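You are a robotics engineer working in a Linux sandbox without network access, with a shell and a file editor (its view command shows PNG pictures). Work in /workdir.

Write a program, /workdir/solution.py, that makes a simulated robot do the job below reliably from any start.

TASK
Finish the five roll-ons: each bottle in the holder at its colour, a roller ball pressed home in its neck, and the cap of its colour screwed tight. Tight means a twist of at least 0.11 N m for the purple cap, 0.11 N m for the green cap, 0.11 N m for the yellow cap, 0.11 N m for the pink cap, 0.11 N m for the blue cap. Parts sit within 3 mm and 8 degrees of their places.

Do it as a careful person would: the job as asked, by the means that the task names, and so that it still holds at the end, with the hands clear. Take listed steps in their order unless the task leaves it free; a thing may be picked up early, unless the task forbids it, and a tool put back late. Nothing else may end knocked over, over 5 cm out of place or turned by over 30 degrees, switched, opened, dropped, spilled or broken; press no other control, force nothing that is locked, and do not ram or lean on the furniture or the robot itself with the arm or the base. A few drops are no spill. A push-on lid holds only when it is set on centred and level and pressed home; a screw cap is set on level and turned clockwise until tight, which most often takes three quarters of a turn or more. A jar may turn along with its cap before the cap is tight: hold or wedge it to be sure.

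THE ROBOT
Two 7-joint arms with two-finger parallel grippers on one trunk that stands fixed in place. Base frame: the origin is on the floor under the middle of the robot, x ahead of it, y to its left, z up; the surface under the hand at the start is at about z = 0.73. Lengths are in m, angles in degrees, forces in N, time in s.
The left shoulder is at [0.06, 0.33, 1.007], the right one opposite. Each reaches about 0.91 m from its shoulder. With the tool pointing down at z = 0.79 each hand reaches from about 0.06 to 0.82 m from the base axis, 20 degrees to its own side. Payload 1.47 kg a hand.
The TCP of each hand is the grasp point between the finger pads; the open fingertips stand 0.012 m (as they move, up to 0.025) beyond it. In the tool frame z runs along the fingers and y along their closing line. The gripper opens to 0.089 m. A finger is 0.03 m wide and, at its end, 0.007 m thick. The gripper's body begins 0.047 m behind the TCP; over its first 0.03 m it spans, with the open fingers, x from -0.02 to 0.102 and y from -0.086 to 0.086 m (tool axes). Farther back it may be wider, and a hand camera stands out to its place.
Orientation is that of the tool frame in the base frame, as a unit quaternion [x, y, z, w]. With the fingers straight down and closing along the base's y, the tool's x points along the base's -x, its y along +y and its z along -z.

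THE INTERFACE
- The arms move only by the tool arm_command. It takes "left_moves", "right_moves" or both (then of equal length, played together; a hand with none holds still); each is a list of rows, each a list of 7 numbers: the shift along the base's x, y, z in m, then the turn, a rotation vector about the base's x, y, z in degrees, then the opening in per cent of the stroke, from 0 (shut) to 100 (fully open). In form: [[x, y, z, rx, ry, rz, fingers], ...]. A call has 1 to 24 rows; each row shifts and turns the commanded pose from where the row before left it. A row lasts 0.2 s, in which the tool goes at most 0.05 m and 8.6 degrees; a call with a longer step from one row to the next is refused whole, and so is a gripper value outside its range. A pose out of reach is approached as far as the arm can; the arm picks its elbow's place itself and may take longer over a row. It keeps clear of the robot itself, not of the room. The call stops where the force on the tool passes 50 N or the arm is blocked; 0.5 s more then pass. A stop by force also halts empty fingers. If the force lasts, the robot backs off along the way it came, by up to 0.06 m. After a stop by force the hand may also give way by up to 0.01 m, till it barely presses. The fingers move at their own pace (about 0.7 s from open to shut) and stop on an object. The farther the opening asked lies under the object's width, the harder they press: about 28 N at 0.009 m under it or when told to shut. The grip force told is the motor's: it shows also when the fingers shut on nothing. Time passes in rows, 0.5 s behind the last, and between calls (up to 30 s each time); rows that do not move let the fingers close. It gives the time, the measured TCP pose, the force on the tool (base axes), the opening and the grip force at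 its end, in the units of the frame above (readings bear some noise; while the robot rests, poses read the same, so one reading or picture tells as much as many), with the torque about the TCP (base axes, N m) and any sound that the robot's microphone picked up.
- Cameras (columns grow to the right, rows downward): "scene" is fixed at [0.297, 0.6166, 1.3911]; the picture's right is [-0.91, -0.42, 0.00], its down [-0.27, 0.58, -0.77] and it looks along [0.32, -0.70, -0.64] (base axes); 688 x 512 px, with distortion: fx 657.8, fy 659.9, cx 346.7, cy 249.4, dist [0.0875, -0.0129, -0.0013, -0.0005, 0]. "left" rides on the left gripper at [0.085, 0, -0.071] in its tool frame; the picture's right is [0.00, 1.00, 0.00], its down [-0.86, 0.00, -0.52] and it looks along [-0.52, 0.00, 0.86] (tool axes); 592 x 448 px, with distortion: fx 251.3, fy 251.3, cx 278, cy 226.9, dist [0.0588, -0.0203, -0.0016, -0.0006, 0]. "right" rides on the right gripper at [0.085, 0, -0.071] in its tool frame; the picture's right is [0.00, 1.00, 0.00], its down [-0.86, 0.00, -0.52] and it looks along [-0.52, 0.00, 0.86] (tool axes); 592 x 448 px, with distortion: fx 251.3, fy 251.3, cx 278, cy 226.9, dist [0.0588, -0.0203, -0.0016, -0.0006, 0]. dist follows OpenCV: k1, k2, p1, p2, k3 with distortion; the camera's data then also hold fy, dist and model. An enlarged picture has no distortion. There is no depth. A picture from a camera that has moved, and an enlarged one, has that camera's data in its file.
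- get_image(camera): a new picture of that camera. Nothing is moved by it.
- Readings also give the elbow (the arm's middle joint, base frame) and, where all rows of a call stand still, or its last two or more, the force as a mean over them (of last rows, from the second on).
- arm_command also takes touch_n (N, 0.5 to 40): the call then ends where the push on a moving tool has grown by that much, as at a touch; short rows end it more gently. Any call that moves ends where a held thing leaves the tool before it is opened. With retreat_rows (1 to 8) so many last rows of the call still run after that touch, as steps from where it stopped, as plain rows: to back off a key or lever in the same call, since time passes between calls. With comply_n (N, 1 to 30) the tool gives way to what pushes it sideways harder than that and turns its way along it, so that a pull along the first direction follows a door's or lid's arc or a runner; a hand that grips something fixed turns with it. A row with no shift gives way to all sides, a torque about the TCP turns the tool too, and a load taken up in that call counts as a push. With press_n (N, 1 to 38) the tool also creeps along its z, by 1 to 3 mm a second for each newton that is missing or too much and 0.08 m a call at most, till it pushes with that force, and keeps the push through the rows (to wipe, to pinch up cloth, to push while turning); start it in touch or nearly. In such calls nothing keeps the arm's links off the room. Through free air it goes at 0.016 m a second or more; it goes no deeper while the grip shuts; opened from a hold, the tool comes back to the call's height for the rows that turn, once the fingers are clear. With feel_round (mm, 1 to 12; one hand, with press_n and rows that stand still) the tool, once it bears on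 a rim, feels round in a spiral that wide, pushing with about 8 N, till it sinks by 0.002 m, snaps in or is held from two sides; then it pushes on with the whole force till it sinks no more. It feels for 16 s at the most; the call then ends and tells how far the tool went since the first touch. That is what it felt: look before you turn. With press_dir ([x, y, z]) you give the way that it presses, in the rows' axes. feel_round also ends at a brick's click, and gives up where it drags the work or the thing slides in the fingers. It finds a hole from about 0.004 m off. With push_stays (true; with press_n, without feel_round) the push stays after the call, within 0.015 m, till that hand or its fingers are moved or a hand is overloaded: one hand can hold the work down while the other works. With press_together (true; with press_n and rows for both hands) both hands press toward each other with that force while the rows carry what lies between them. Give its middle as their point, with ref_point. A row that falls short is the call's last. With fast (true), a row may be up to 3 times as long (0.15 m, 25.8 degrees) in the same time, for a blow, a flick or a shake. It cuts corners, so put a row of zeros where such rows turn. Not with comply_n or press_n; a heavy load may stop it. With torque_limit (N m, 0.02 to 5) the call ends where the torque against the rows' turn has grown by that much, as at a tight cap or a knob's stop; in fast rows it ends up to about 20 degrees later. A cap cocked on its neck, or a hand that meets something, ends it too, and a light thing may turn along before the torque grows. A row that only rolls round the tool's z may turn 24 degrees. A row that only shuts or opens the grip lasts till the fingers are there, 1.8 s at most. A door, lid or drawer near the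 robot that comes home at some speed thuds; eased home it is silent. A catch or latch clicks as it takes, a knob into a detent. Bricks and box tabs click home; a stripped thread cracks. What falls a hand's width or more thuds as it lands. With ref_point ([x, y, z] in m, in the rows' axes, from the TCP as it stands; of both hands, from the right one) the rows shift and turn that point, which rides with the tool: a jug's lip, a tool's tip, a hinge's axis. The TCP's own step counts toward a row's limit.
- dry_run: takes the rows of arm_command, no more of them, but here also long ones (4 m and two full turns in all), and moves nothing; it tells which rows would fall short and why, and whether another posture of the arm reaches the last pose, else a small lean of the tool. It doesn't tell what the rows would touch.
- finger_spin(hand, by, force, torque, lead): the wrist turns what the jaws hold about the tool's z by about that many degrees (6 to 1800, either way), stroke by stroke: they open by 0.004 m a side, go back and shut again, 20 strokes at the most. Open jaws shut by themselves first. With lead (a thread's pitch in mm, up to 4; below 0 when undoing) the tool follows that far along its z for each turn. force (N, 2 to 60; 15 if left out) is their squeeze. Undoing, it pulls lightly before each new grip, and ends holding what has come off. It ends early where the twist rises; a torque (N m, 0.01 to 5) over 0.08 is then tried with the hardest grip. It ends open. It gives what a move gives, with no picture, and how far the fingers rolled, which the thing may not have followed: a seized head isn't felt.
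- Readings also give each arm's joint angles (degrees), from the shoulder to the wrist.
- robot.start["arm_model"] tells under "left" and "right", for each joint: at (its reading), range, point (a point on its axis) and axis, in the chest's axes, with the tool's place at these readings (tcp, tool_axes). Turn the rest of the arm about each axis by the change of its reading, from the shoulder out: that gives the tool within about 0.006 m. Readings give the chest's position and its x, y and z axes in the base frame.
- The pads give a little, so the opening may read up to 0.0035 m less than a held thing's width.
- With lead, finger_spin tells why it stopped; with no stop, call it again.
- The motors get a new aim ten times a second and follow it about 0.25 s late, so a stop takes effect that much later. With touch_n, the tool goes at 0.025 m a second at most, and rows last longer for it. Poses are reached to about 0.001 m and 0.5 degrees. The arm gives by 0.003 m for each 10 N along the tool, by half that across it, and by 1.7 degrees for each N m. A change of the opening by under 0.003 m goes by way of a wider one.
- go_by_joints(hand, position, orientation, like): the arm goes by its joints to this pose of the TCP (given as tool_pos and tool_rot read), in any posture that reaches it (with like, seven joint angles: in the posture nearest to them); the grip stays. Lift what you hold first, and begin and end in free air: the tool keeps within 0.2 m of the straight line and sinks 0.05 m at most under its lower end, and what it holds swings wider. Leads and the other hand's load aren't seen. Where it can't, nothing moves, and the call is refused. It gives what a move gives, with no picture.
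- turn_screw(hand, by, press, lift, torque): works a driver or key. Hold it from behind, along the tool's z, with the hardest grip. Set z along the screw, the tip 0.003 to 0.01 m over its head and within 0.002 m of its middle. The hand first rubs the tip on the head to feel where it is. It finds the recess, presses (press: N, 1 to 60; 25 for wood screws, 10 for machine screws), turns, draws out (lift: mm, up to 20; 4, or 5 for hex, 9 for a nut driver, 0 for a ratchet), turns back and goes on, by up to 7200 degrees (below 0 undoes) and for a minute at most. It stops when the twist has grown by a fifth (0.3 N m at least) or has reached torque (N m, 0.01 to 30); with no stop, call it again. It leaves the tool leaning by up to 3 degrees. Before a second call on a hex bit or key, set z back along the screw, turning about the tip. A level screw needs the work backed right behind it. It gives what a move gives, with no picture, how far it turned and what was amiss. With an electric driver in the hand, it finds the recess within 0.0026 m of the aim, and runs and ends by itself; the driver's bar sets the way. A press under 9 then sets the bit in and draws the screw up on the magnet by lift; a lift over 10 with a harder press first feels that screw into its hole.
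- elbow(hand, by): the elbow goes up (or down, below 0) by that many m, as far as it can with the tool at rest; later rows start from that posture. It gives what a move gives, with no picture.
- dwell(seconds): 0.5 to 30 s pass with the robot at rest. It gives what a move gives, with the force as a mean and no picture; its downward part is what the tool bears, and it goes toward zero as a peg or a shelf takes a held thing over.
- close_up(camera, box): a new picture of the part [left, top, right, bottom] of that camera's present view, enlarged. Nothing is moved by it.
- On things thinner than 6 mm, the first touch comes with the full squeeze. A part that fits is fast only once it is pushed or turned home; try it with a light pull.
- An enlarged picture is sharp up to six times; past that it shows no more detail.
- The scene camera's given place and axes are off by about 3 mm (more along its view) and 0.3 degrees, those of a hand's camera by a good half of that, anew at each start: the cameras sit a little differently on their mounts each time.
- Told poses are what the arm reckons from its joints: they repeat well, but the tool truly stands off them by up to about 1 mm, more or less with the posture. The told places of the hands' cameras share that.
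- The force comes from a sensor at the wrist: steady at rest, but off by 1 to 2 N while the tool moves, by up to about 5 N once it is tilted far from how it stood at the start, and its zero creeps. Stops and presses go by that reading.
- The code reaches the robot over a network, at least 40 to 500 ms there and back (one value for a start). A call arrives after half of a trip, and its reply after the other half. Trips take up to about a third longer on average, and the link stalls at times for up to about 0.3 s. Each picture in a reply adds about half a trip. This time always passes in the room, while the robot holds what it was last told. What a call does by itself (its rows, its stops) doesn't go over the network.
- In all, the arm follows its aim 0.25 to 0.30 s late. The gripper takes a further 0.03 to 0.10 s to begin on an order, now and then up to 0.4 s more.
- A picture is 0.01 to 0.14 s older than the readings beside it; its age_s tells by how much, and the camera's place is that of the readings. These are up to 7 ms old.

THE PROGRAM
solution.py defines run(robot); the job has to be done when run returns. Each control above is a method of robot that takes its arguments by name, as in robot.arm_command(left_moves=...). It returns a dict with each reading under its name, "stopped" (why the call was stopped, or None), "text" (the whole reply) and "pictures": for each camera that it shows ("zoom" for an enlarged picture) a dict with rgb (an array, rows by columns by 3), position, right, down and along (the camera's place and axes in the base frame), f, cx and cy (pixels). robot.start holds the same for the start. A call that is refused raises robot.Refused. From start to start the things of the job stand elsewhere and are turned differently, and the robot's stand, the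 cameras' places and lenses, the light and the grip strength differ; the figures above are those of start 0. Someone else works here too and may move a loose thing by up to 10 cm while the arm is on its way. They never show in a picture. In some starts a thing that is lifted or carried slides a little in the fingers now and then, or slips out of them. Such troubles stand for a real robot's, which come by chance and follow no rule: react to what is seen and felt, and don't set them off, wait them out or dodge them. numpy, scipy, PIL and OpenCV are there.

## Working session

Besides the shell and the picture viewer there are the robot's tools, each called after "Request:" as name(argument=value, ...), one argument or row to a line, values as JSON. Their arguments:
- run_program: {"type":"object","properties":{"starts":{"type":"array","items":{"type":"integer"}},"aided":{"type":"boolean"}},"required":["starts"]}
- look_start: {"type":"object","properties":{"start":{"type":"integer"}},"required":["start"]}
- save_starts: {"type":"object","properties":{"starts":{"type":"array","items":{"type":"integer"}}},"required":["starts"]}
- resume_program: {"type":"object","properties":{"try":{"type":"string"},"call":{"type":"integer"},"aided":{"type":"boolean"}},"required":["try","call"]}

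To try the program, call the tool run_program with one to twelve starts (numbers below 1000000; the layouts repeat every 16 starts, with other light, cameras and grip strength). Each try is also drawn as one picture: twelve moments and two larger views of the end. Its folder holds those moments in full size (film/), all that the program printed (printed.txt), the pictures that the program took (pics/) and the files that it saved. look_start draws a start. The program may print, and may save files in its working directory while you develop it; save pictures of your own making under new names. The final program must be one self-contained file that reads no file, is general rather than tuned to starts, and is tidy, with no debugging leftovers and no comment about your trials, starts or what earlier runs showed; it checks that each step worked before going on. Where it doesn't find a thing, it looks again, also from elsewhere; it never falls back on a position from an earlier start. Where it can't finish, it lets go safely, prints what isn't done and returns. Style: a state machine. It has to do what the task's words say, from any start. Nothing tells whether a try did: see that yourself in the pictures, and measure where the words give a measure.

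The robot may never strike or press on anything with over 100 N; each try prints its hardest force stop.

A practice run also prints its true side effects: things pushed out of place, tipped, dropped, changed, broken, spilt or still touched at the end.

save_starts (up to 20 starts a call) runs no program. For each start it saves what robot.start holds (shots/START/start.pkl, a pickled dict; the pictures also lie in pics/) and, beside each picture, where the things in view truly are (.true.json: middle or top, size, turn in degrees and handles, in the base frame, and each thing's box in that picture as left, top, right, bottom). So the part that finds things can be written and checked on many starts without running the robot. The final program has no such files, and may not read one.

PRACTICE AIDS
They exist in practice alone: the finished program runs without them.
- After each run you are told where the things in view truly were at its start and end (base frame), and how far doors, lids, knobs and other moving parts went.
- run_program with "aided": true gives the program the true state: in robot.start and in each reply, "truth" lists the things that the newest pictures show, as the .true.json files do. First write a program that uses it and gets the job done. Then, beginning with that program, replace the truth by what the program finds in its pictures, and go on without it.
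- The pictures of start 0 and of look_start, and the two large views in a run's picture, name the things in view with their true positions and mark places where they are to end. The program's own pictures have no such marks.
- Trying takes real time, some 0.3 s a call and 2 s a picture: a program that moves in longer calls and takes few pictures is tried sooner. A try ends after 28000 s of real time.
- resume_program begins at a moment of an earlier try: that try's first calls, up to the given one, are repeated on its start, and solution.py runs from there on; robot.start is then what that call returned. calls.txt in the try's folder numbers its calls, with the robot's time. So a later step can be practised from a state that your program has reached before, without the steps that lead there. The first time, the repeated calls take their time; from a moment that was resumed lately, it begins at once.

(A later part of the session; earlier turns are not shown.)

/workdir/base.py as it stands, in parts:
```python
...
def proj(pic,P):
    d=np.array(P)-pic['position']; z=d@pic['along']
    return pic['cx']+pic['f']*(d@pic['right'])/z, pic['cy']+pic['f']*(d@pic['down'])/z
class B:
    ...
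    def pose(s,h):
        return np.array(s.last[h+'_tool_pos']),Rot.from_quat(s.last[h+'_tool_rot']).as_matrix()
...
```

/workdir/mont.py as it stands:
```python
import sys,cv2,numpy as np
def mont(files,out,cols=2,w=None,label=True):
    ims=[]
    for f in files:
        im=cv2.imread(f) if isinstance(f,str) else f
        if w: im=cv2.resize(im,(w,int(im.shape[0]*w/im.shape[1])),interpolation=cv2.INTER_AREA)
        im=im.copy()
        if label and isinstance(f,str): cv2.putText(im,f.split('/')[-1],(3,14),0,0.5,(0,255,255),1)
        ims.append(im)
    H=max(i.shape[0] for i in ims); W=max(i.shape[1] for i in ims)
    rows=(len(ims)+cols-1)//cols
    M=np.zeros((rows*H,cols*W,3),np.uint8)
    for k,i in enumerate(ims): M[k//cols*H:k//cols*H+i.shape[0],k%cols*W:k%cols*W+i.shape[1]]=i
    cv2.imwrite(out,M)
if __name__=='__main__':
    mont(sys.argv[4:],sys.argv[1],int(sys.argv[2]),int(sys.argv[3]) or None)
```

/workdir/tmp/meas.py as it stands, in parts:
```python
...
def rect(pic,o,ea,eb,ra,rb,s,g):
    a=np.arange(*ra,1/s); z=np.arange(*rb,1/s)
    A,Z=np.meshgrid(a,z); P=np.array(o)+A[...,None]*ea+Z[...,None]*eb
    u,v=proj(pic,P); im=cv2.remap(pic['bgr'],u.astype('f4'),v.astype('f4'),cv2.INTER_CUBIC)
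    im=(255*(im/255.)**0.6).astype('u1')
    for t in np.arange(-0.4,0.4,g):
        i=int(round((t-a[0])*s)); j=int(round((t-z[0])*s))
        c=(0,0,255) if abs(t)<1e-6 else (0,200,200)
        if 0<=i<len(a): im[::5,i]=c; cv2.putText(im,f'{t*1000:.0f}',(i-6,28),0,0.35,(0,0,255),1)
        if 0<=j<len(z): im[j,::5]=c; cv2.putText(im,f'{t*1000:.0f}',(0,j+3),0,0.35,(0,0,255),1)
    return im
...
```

View /workdir/tmp/a.png

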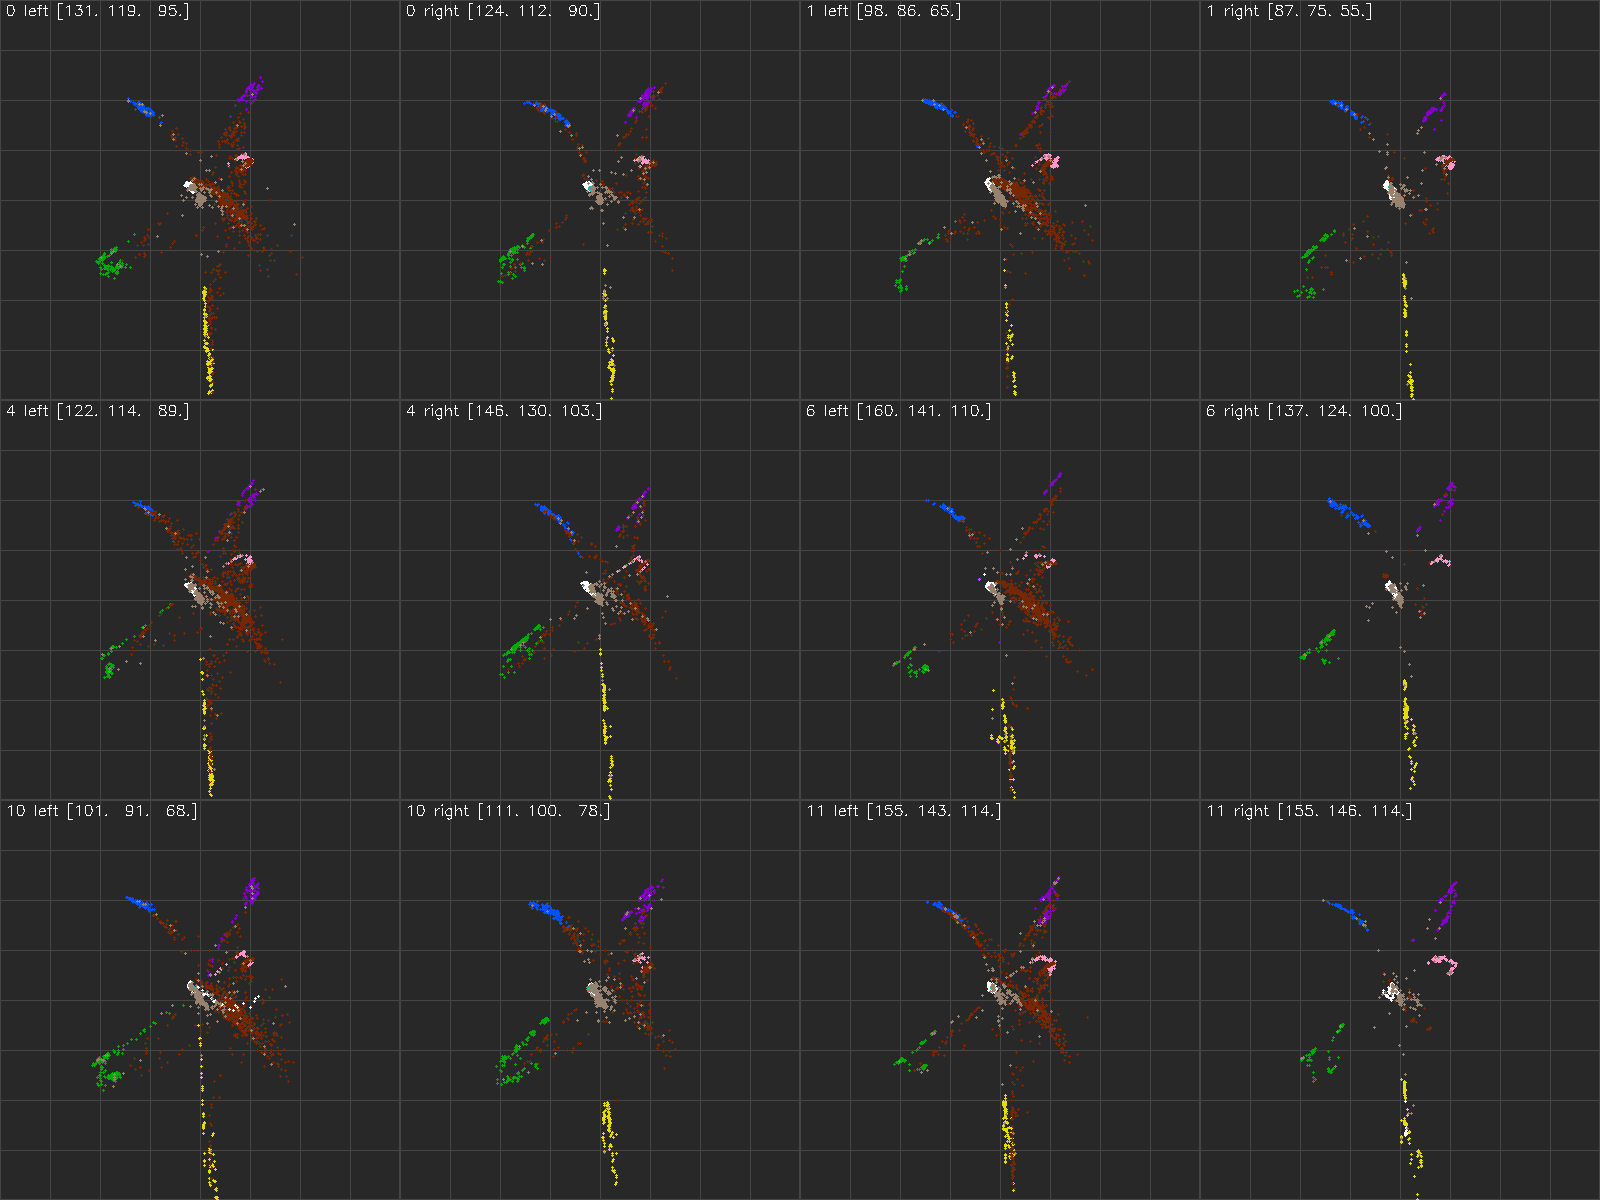

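View /workdir/tmp/b.png

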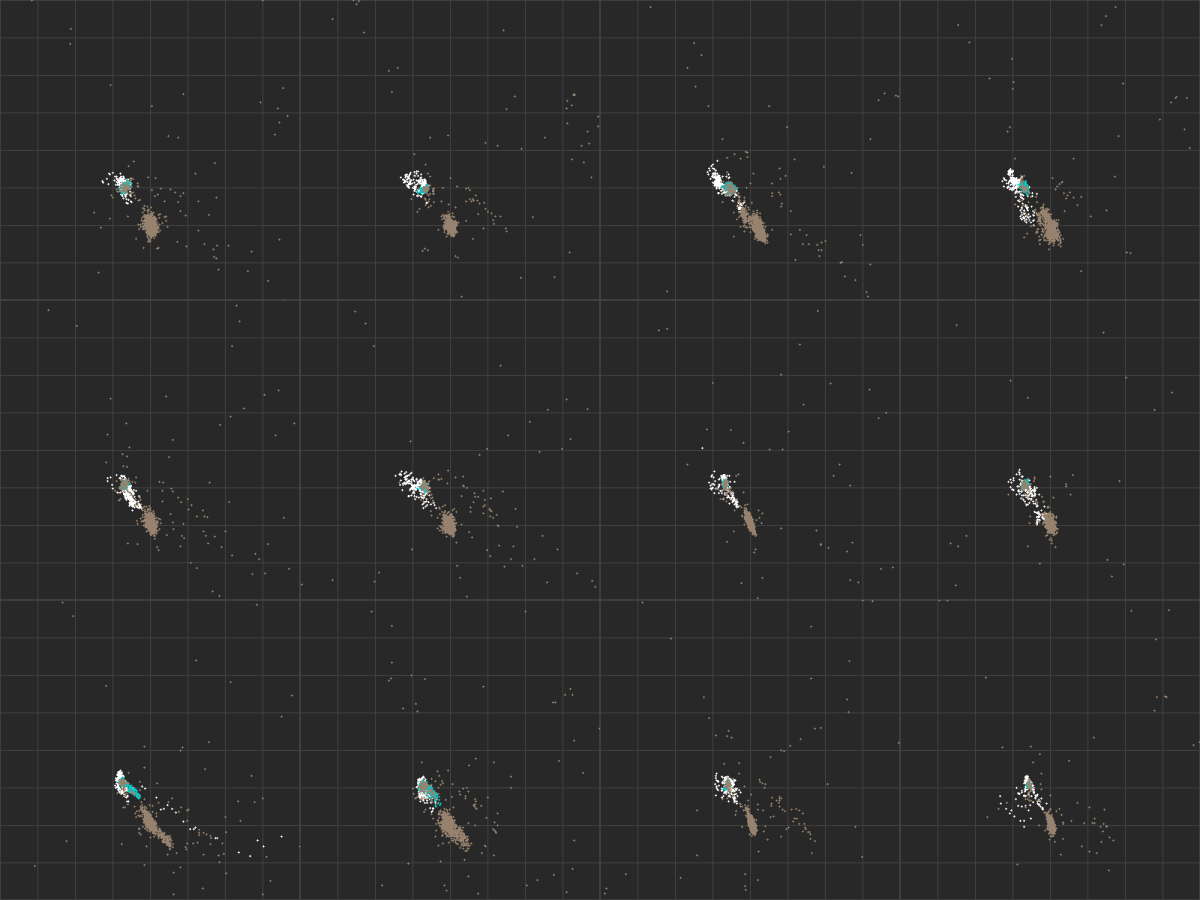

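```bash
cd /workdir && cat > dev/s1_shapes.py <<'E'
"""Finishes five roll-ons: bottles into the holder, roller balls pressed home, caps screwed tight.

The hand cameras find everything by fitting known shapes to the outlines in their pictures.
A state machine (class Job) then works through the parts: it looks at each one again just
before taking it, looks at it in the fingers before setting it down, and checks the result.
Lengths are in m, angles in degrees, forces in N; places are in the robot's base frame.
"""
import itertools
from dataclasses import dataclass
from functools import cached_property

import cv2
import numpy as np
from scipy import ndimage
from scipy.spatial.transform import Rotation

# ---------------------------------------------------------------------------- shapes

TABLE = 0.73
UP = np.array([0.0, 0.0, 1.0])
HANDS = ("left", "right")
SIDE = {"left": 1, "right": -1}
COLOURS = ("purple", "green", "yellow", "pink", "blue")  # in the order of the holder's pockets

HOLDER_SIZE = (0.304, 0.0795, 0.032)
POCKET_PITCH = 0.058
POCKET_FLOOR = 0.012
PATCH_SIZE = (0.036, 0.015)  # the colour mark beside each pocket
PATCH_Y = -0.028
RACK_SIZE = (0.21, 0.04, 0.016)
RACK_PITCH = 0.042
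RACK_FLOOR = 0.007

LENGTH = {"bottle": 0.072, "ball": 0.026, "cap": 0.035}
WIDTH = {"bottle": 0.030, "ball": 0.015, "cap": 0.026}  # where the fingers hold it
BALL_STEM = 0.009


def turn(axis, degrees):
    return Rotation.from_rotvec(np.radians(degrees) * np.eye(3)["xyz".index(axis)]).as_matrix()


def wrap(degrees, period=360):
    return (degrees + period / 2) % period - period / 2


def heading(vector):
    return float(np.degrees(np.arctan2(vector[1], vector[0])))


def gap(a, b):
    """Distance between two places as seen from above."""
    return float(np.hypot(a[0] - b[0], a[1] - b[1]))


def ramp(value, zero, one):
    return np.clip((value - zero) / (one - zero), 0, 1)


def box(xs, ys, zs):
    return np.array(list(itertools.product(xs, ys, zs)), float)


def block(size):
    return box((-size[0] / 2, size[0] / 2), (-size[1] / 2, size[1] / 2), (0, size[2]))


def lathe(*profile, corner=0.0, count=32):
    """Corners of a solid of (radius, height) rings; with a corner, of rounded squares."""
    angle = (np.arange(count) + 0.5) * 2 * np.pi / count
    round_ = np.c_[np.cos(angle), np.sin(angle)]
    return np.vstack([np.c_[r * round_ + corner * np.sign(round_), np.full(count, z)]
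                      for r, z in profile])


# Each shape is a list of convex pieces, with its origin under the middle of its base.
SHAPES = {
    "bottle": [lathe((0.0015, 0), (0.0025, 0.001), (0.0025, 0.057), (0.0015, 0.058), corner=0.0125),
               lathe((0.0105, 0.058), (0.0105, 0.068), (0.0098, 0.072))],
    "ball": [lathe((0.00525, 0), (0.00625, 0.001), (0.00625, 0.009)),
             lathe((0.00875, 0.009), (0.00875, 0.0105)),
             lathe((0.0075, 0.0105), (0.0075, 0.0205), (0.0035, 0.0245), (0.0015, 0.0258))],
    "cap": [lathe((0.0129, 0), (0.0129, 0.0337), (0.0118, 0.035))],
    "holder": [block(HOLDER_SIZE)],
    "rack": [block(RACK_SIZE)],
}


class Thing:
    """A shape at a pose. Its own z runs from its base to its top."""

    def __init__(self, kind, colour, p, R=np.eye(3)):
        self.kind, self.colour = kind, colour
        self.p, self.R = np.array(p, float), R
        self.score = 0.0  # how well its outline matched the pictures, 0 to 1

    def __str__(self):
        return f"{self.colour or 'roller'} {self.kind}"

    def at(self, p, R=None):
        return Thing(self.kind, self.colour, p, self.R if R is None else R)

    def world(self, local):
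        return np.asarray(local) @ self.R.T + self.p

    def local(self, points):
        return (np.asarray(points) - self.p) @ self.R

    @property
    def pieces(self):
        return [self.world(piece) for piece in SHAPES[self.kind]]

    @property
    def middle(self):
        return self.world([0, 0, LENGTH.get(self.kind, 0) / 2])

    @property
    def axis(self):
        return self.R[:, 2]

    @property
    def upright(self):
        return self.axis[2] > 0.9

    @property
    def lying(self):
        return abs(self.axis[2]) < 0.5


def standing(kind, colour, xy, floor, yaw=0.0):
    return Thing(kind, colour, [xy[0], xy[1], floor], turn("z", yaw))


def resting(kind, colour, xy, floor, yaw, pitch):
    """A part with its middle over xy, pitched from upright toward yaw, touching the floor."""
    thing = Thing(kind, colour, np.zeros(3), turn("z", yaw) @ turn("y", pitch))
    thing.p = np.r_[np.asarray(xy[:2]) - thing.middle[:2], floor - np.vstack(thing.pieces)[:, 2].min()]
    return thing


def pocket(holder, colour):
    """The middle of the floor of this colour's pocket."""
    return holder.world([(COLOURS.index(colour) - 2) * POCKET_PITCH, 0, POCKET_FLOOR])


def patch(colour):
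    """The corners of this colour's mark, in the holder's own frame."""
    middle = [(COLOURS.index(colour) - 2) * POCKET_PITCH, PATCH_Y, HOLDER_SIZE[2]]
    return block((*PATCH_SIZE, 0))[::2] + middle


# The hand, in the tool frame.
STROKE = 0.0888
CAMERA_AT = np.array([0.085, 0.0, -0.0705])
CAMERA_AXES = np.array([[0, 1, 0], [-0.856, 0, -0.517], [-0.517, 0, 0.856]])
PAD_HALF = 0.015


def fingertip(opening):
    """How far the fingertips stand beyond the TCP: the fingers swing on links."""
    return float(np.interp(opening, (0, 0.015, 0.025, 0.04, 0.053, 0.0708, STROKE),
                           (0.0245, 0.0251, 0.0252, 0.024, 0.0224, 0.0186, 0.0124)))


def finger_pieces(opening):
    y, tip = opening / 2, fingertip(opening)
    link_y = np.interp(opening, (0, 0.018, 0.04, STROKE), (0.052, 0.060, 0.070, 0.086))
    link_z = np.interp(opening, (0, 0.018, 0.04, STROKE), (-0.040, -0.043, -0.049, -0.069))
    finger = [np.vstack([box((-0.015, 0.015), (y, y + 0.007), (tip - 0.04, tip - 0.002)),
                         box((-0.013, 0.013), (y, y + 0.007), (tip,))]),
              box((-0.008, 0.008), (y + 0.007, y + 0.014), (tip - 0.045, tip - 0.008)),
              box((-0.014, 0.014), (y, y + 0.018), (tip - 0.05, tip - 0.034)),
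              np.vstack([box((-0.011, 0.011), (y + 0.004, y + 0.02), (tip - 0.04,)),
                         box((-0.011, 0.011), (link_y,), (link_z, link_z - 0.012)),
                         box((-0.011, 0.011), (0.012,), (-0.055,))])]
    return finger + [piece * (1, -1, 1) for piece in finger]


BODY_PIECES = [
    np.vstack([box((-0.021, 0.027), (-0.051, 0.051), (-0.05,)),
               box((-0.037, 0.037), (-0.051, 0.051), (-0.155,))]),
    box((-0.056, -0.032), (-0.017, 0.017), (-0.122, -0.08)),
    np.vstack([box((0.094,), (-0.014, 0.014), (-0.064,)), box((0.108,), (-0.014, 0.014), (-0.087,)),
               box((0.072,), (-0.014, 0.014), (-0.077,)), box((0.035,), (-0.014, 0.014), (-0.125,)),
               box((0.087,), (-0.014, 0.014), (-0.102,))]),
    box((-0.04, 0.04), (-0.04, 0.04), (-0.155, -0.25)),
]
E
cat > dev/s2_view.py <<'E'


# ---------------------------------------------------------------------------- pictures

# Hues as (log red/green, log blue/green), taken relative to the table's colour.
HUES = {"purple": (0.47, 1.0), "green": (-0.85, -0.6), "yellow": (0.07, -1.2),
        "pink": (0.42, 0.42), "blue": (-0.52, 0.88)}


class View:
    """A picture without distortion, with its camera's pose and maps of what each pixel shows."""

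    def __init__(self, picture, table_rgb=None, shift=0.0):
        self.origin = np.array(picture["position"], float) + shift
        self.axes = np.array([picture[name] for name in ("right", "down", "along")], float)
        self.focal = np.array([picture["f"], picture.get("fy", picture["f"])], float)
        self.centre = np.array([picture["cx"], picture["cy"]], float)
        self.rgb = np.asarray(picture["rgb"], np.float32)
        self.clear = np.ones(self.rgb.shape[:2], np.float32)  # 0 where the hand is in the way
        if "dist" in picture:
            matrix = np.eye(3)
            matrix[[0, 1], [0, 1]], matrix[:2, 2] = self.focal, self.centre
            self.rgb, self.clear = (cv2.undistort(image, matrix, np.array(picture["dist"], float))
                                    for image in (self.rgb, self.clear))
            self.clear = np.floor(self.clear + 1e-3)
        self.table_rgb = table_rgb
        self.maps = {}

    def depth(self, points):
        return (points - self.origin) @ self.axes[2]

    def project(self, points):
        seen = (points - self.origin) @ self.axes.T
        return seen[..., :2] / np.maximum(seen[..., 2:], 0.005) * self.focal + self.centre

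    def scale(self, point):
        """Pixels to the metre at that point."""
        return self.focal[0] / max(self.depth(point), 0.02)

    @staticmethod
    def read(image, pixels):
        flat = np.asarray(pixels, np.float32).reshape(-1, 2)
        rows = np.pad(flat, ((0, -len(flat) % 1024), (0, 0))).reshape(-1, 1024, 2)
        if not len(flat):
            return np.zeros(pixels.shape[:-1] + image.shape[2:], np.float32)
        values = cv2.remap(image, rows, None, cv2.INTER_LINEAR).reshape(-1, *image.shape[2:])
        return values[:len(flat)].reshape(pixels.shape[:-1] + image.shape[2:])

    def shows(self, point):
        return self.read(self.clear, self.project(np.asarray(point))) > 0.9

    def cover(self, pieces, margin=0):
        """Mask of the pixels that these convex pieces cover."""
        mask = np.zeros(self.clear.shape, np.uint8)
        for piece in pieces:
            if self.depth(piece).max() > 0.01:
                corners = np.clip(self.project(piece), -8000, 8000).round().astype(np.int32)
                cv2.fillConvexPoly(mask, cv2.convexHull(corners), 1)
        if margin > 0:
            mask = cv2.distanceTransform(1 - mask, cv2.DIST_L2, 3) <= margin
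        return mask > 0

    def hide(self, pieces, margin):
        self.clear = self.clear * ~self.cover(pieces, margin)

    @cached_property
    def tones(self):
        """Per pixel: log red/green, log blue/green and log brightness, relative to the table."""
        logs = np.log((cv2.GaussianBlur(self.rgb, (0, 0), 0.8) + 3) / (self.table_rgb + 3))
        logs = logs.astype(np.float32)
        return logs[..., 0] - logs[..., 1], logs[..., 2] - logs[..., 1], logs.mean(2)

    @cached_property
    def edges(self):
        """The picture in units in which equal steps are equally telling."""
        red, blue, light = self.tones
        return np.dstack([red, blue, 0.7 * light])

    def map(self, name):
        """How much each pixel looks like a colour, a kind of thing or the bare table, 0 to 1."""
        if name not in self.maps:
            self.maps[name] = self.classify(name).astype(np.float32)
        return self.maps[name]

    def classify(self, name):
        red, blue, light = self.tones
        pale, warm = 0.83 * blue - 0.55 * red, 0.83 * red + 0.55 * blue
        if name in HUES:
            hue = np.array(HUES[name]) / np.dot(HUES[name], HUES[name])
            along, across = red * hue[0] + blue * hue[1], blue * hue[0] - red * hue[1]
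            return ramp(along, 0.3, 0.6) * ramp(abs(across) / np.maximum(along, 0.3), 0.36, 0.2)
        if name == "white":
            return ramp(pale, 0.0, 0.14) * ramp(abs(warm), 0.14, 0.07) * ramp(light, -1.3, -0.9)
        if name == "table":
            return (ramp(pale, 0.11, 0.07) * ramp(pale, -0.2, -0.14) * ramp(abs(warm), 0.09, 0.05)
                    * ramp(light, -1.4, -1.1))
        if name == "brown":
            return ramp(red, 0.05, 0.2) * ramp(warm, 0.05, 0.13) * ramp(light, 0.1, -0.2)
        if name == "glass":
            return np.maximum(self.map("brown") * ramp(light, -0.5, -0.9), ramp(light, -1.1, -1.5))
        return np.maximum(self.map("glass"), self.map(name.split()[0]))  # "<colour> bottle"


def table_colour(views):
    """The colour of the table, which fills most of the survey pictures."""
    spots = box(np.linspace(0.32, 0.76, 23), np.linspace(-0.4, 0.4, 41), (TABLE,))
    return np.median(np.vstack([view.read(view.rgb, view.project(spots[view.shows(spots)]))
                                for view in views]), axis=0)
E
cat > dev/build.sh <<'E'
#!/bin/bash
cd /workdir/dev && cat s[0-9]_*.py > sol.py
E
chmod +x dev/build.sh && dev/build.sh && cat > dev/data.py <<'E'
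import pickle,sys,numpy as np,cv2
sys.path.insert(0,'/workdir'); sys.path.insert(0,'/workdir/dev')
from sol import *
from mont import mont
def mkview(e,ref=None,shift=0):
    p,R=e['pose']; v=View(e['pic'],ref,R@np.array(shift) if np.ndim(shift) else 0)
    v.hide([q@R.T+p for q in finger_pieces(e['w'])+BODY_PIECES[:1]],0.002*v.focal[0]/0.1)
    v.tag=e['tag']; v.hand=e['hand']; v.e=e
    return v
def load(run):
    L=pickle.load(open(f'/workdir/runs/{run}/log.pkl','rb')); V=[mkview(e) for e in L]
    for h in HANDS:
        ref=table_colour([v for v in V if v.hand==h and v.tag=='survey'])
        for v in V:
            if v.hand==h: v.table_rgb=ref
    return V
def bgr(v): return np.clip(v.rgb[:,:,::-1]*(130/v.table_rgb.mean()),0,255).astype('u1').copy()
BG={'purple':(200,0,130),'green':(0,170,0),'yellow':(0,220,230),'pink':(200,150,255),'blue':(255,80,0),'glass':(0,0,255),'white':(255,255,255),'table':(70,70,70),'brown':(0,80,130)}
def classes(v):
    im=np.zeros(v.rgb.shape,'f4')
    for k in ('table','brown','white','glass')+COLOURS:
        m=v.map(k)[...,None]; im=im*(1-m)+m*np.array(BG[k])
    im[v.clear<.5]=im[v.clear<.5]*0.4+(60,40,0)
    return im.astype('u1')
E
cat > tmp/t1.py <<'E'
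import sys; sys.path.insert(0,'/workdir/dev')
from data import *
ims=[]
for s,ks in ((1,(1,2,6)),(10,(1,2,6)),(0,(1,)),(6,(2,)),(11,(5,))):
    V=[v for v in load(f'008_start{s}') if v.tag=='survey']
    ims+=[classes(V[k]) for k in ks]
mont(ims,'tmp/a.png',3)
E
python3 tmp/t1.py
```

```text
(no output)
```

View /workdir/tmp/a.png

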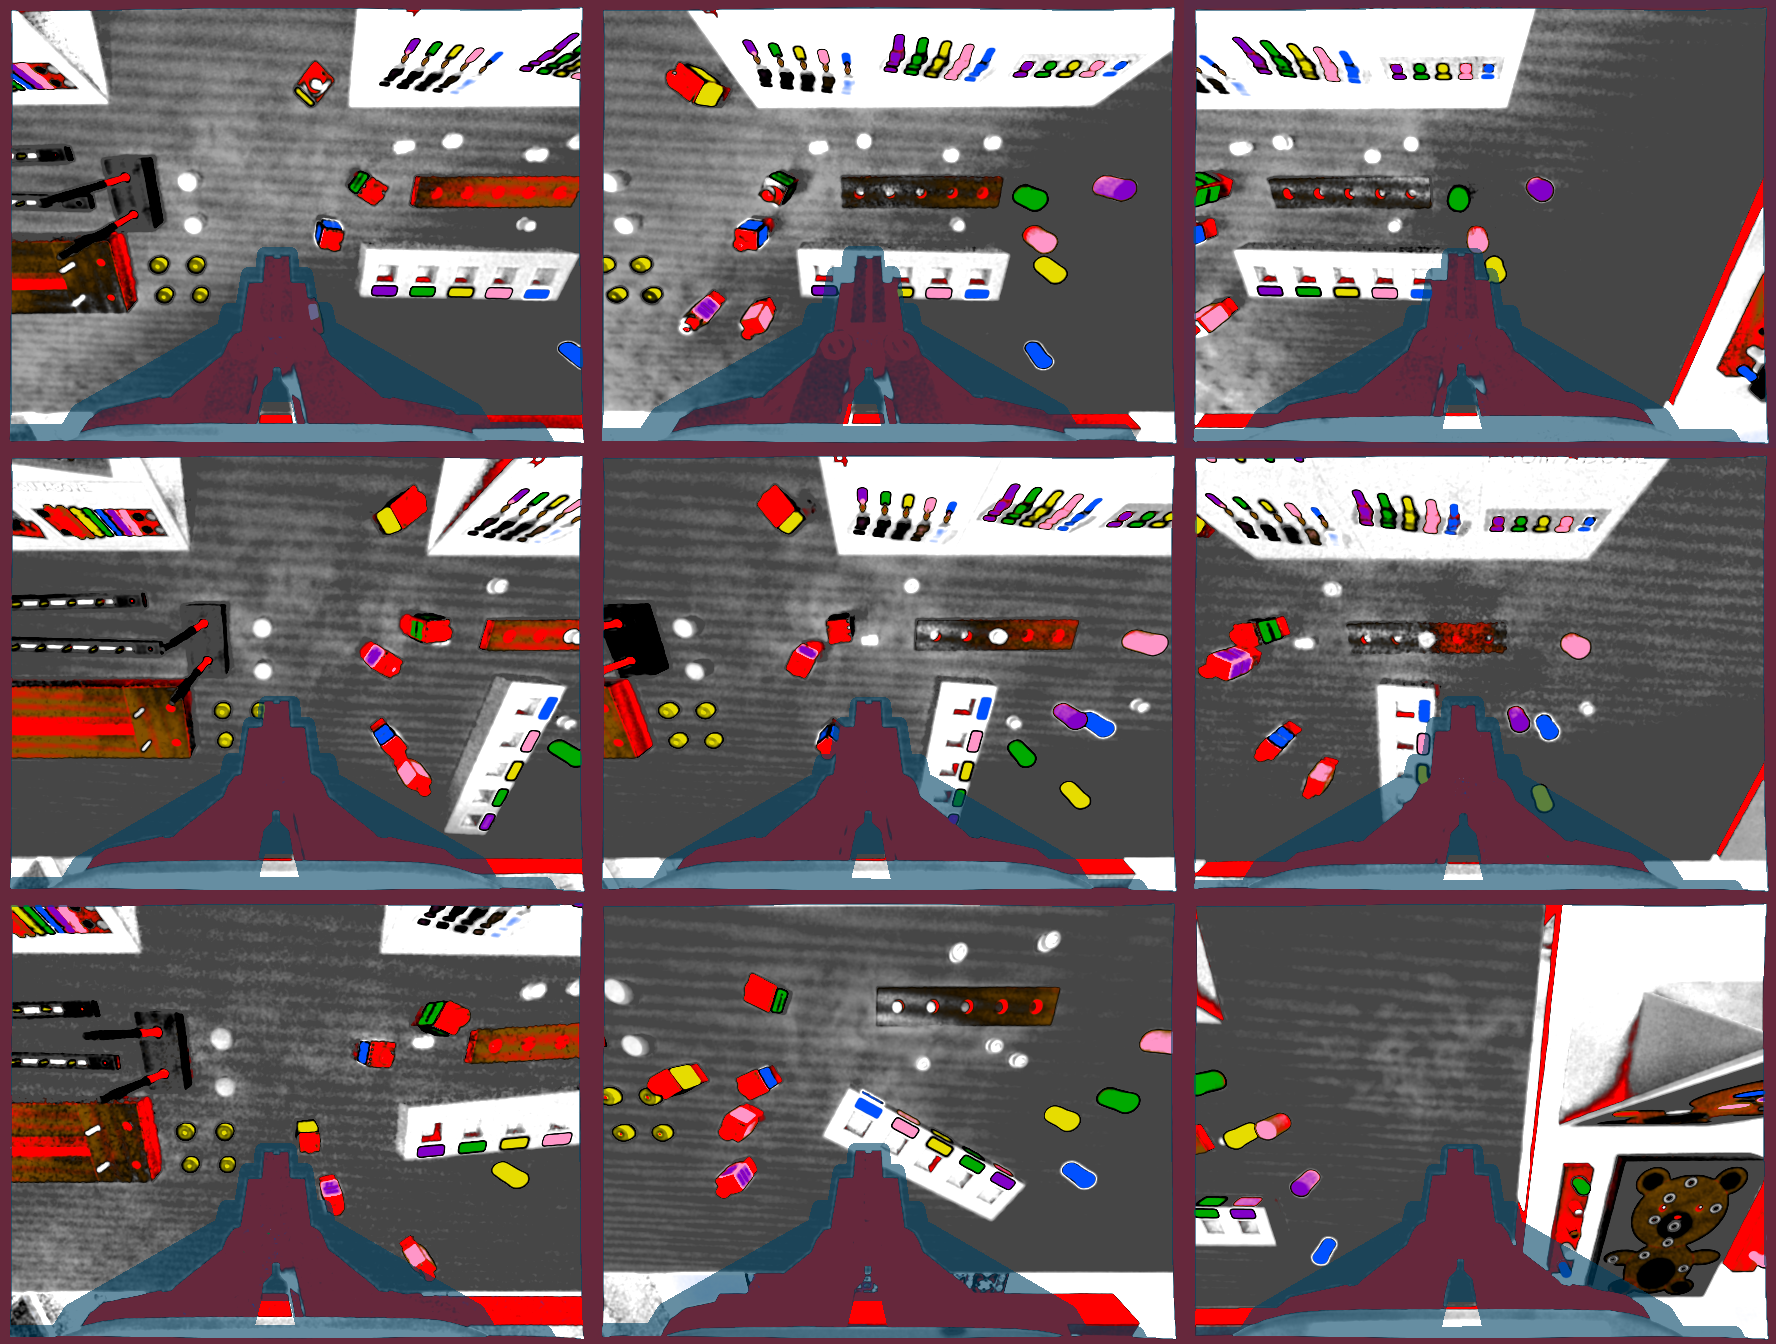

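```bash
cd /workdir && cat > tmp/t2.py <<'E'
import sys; sys.path.insert(0,'/workdir/dev')
from data import *
def rect(v,o,ra,rb,s,g,yaw=0):
    R=turn('z',yaw); a=np.arange(*ra,1/s); b=np.arange(*rb,1/s); A,B=np.meshgrid(a,b)
    im=v.read(bgr(v),v.project(np.array(o)+A[...,None]*R[:,0]-B[...,None]*R[:,1]))
    im=np.ascontiguousarray(im)
    for t in np.arange(-0.4,0.4,g):
        i=int(round((t-a[0])*s)); j=int(round((t-b[0])*s)); c=(0,0,255) if abs(t)<1e-6 else (0,200,200)
        if 0<=i<len(a): im[::5,i]=c; cv2.putText(im,f'{t*1000:.0f}',(i-6,12),0,0.35,(0,0,255),1)
        if 0<=j<len(b): im[j,::5]=c; cv2.putText(im,f'{t*1000:.0f}',(0,j+3),0,0.35,(0,0,255),1)
    return im
V=load('008_start0'); H=[v for v in V if v.tag=='hover']; S=[v for v in V if v.tag=='survey']
mont([rect(v,[0.7335,-0.0245,0.746],(-.125,.125),(-.04,.04),4000,.01,-87) for v in (H[6],S[2],S[6])],'tmp/a.png',1)
E
python3 tmp/t2.py
```

```text
(no output)
```

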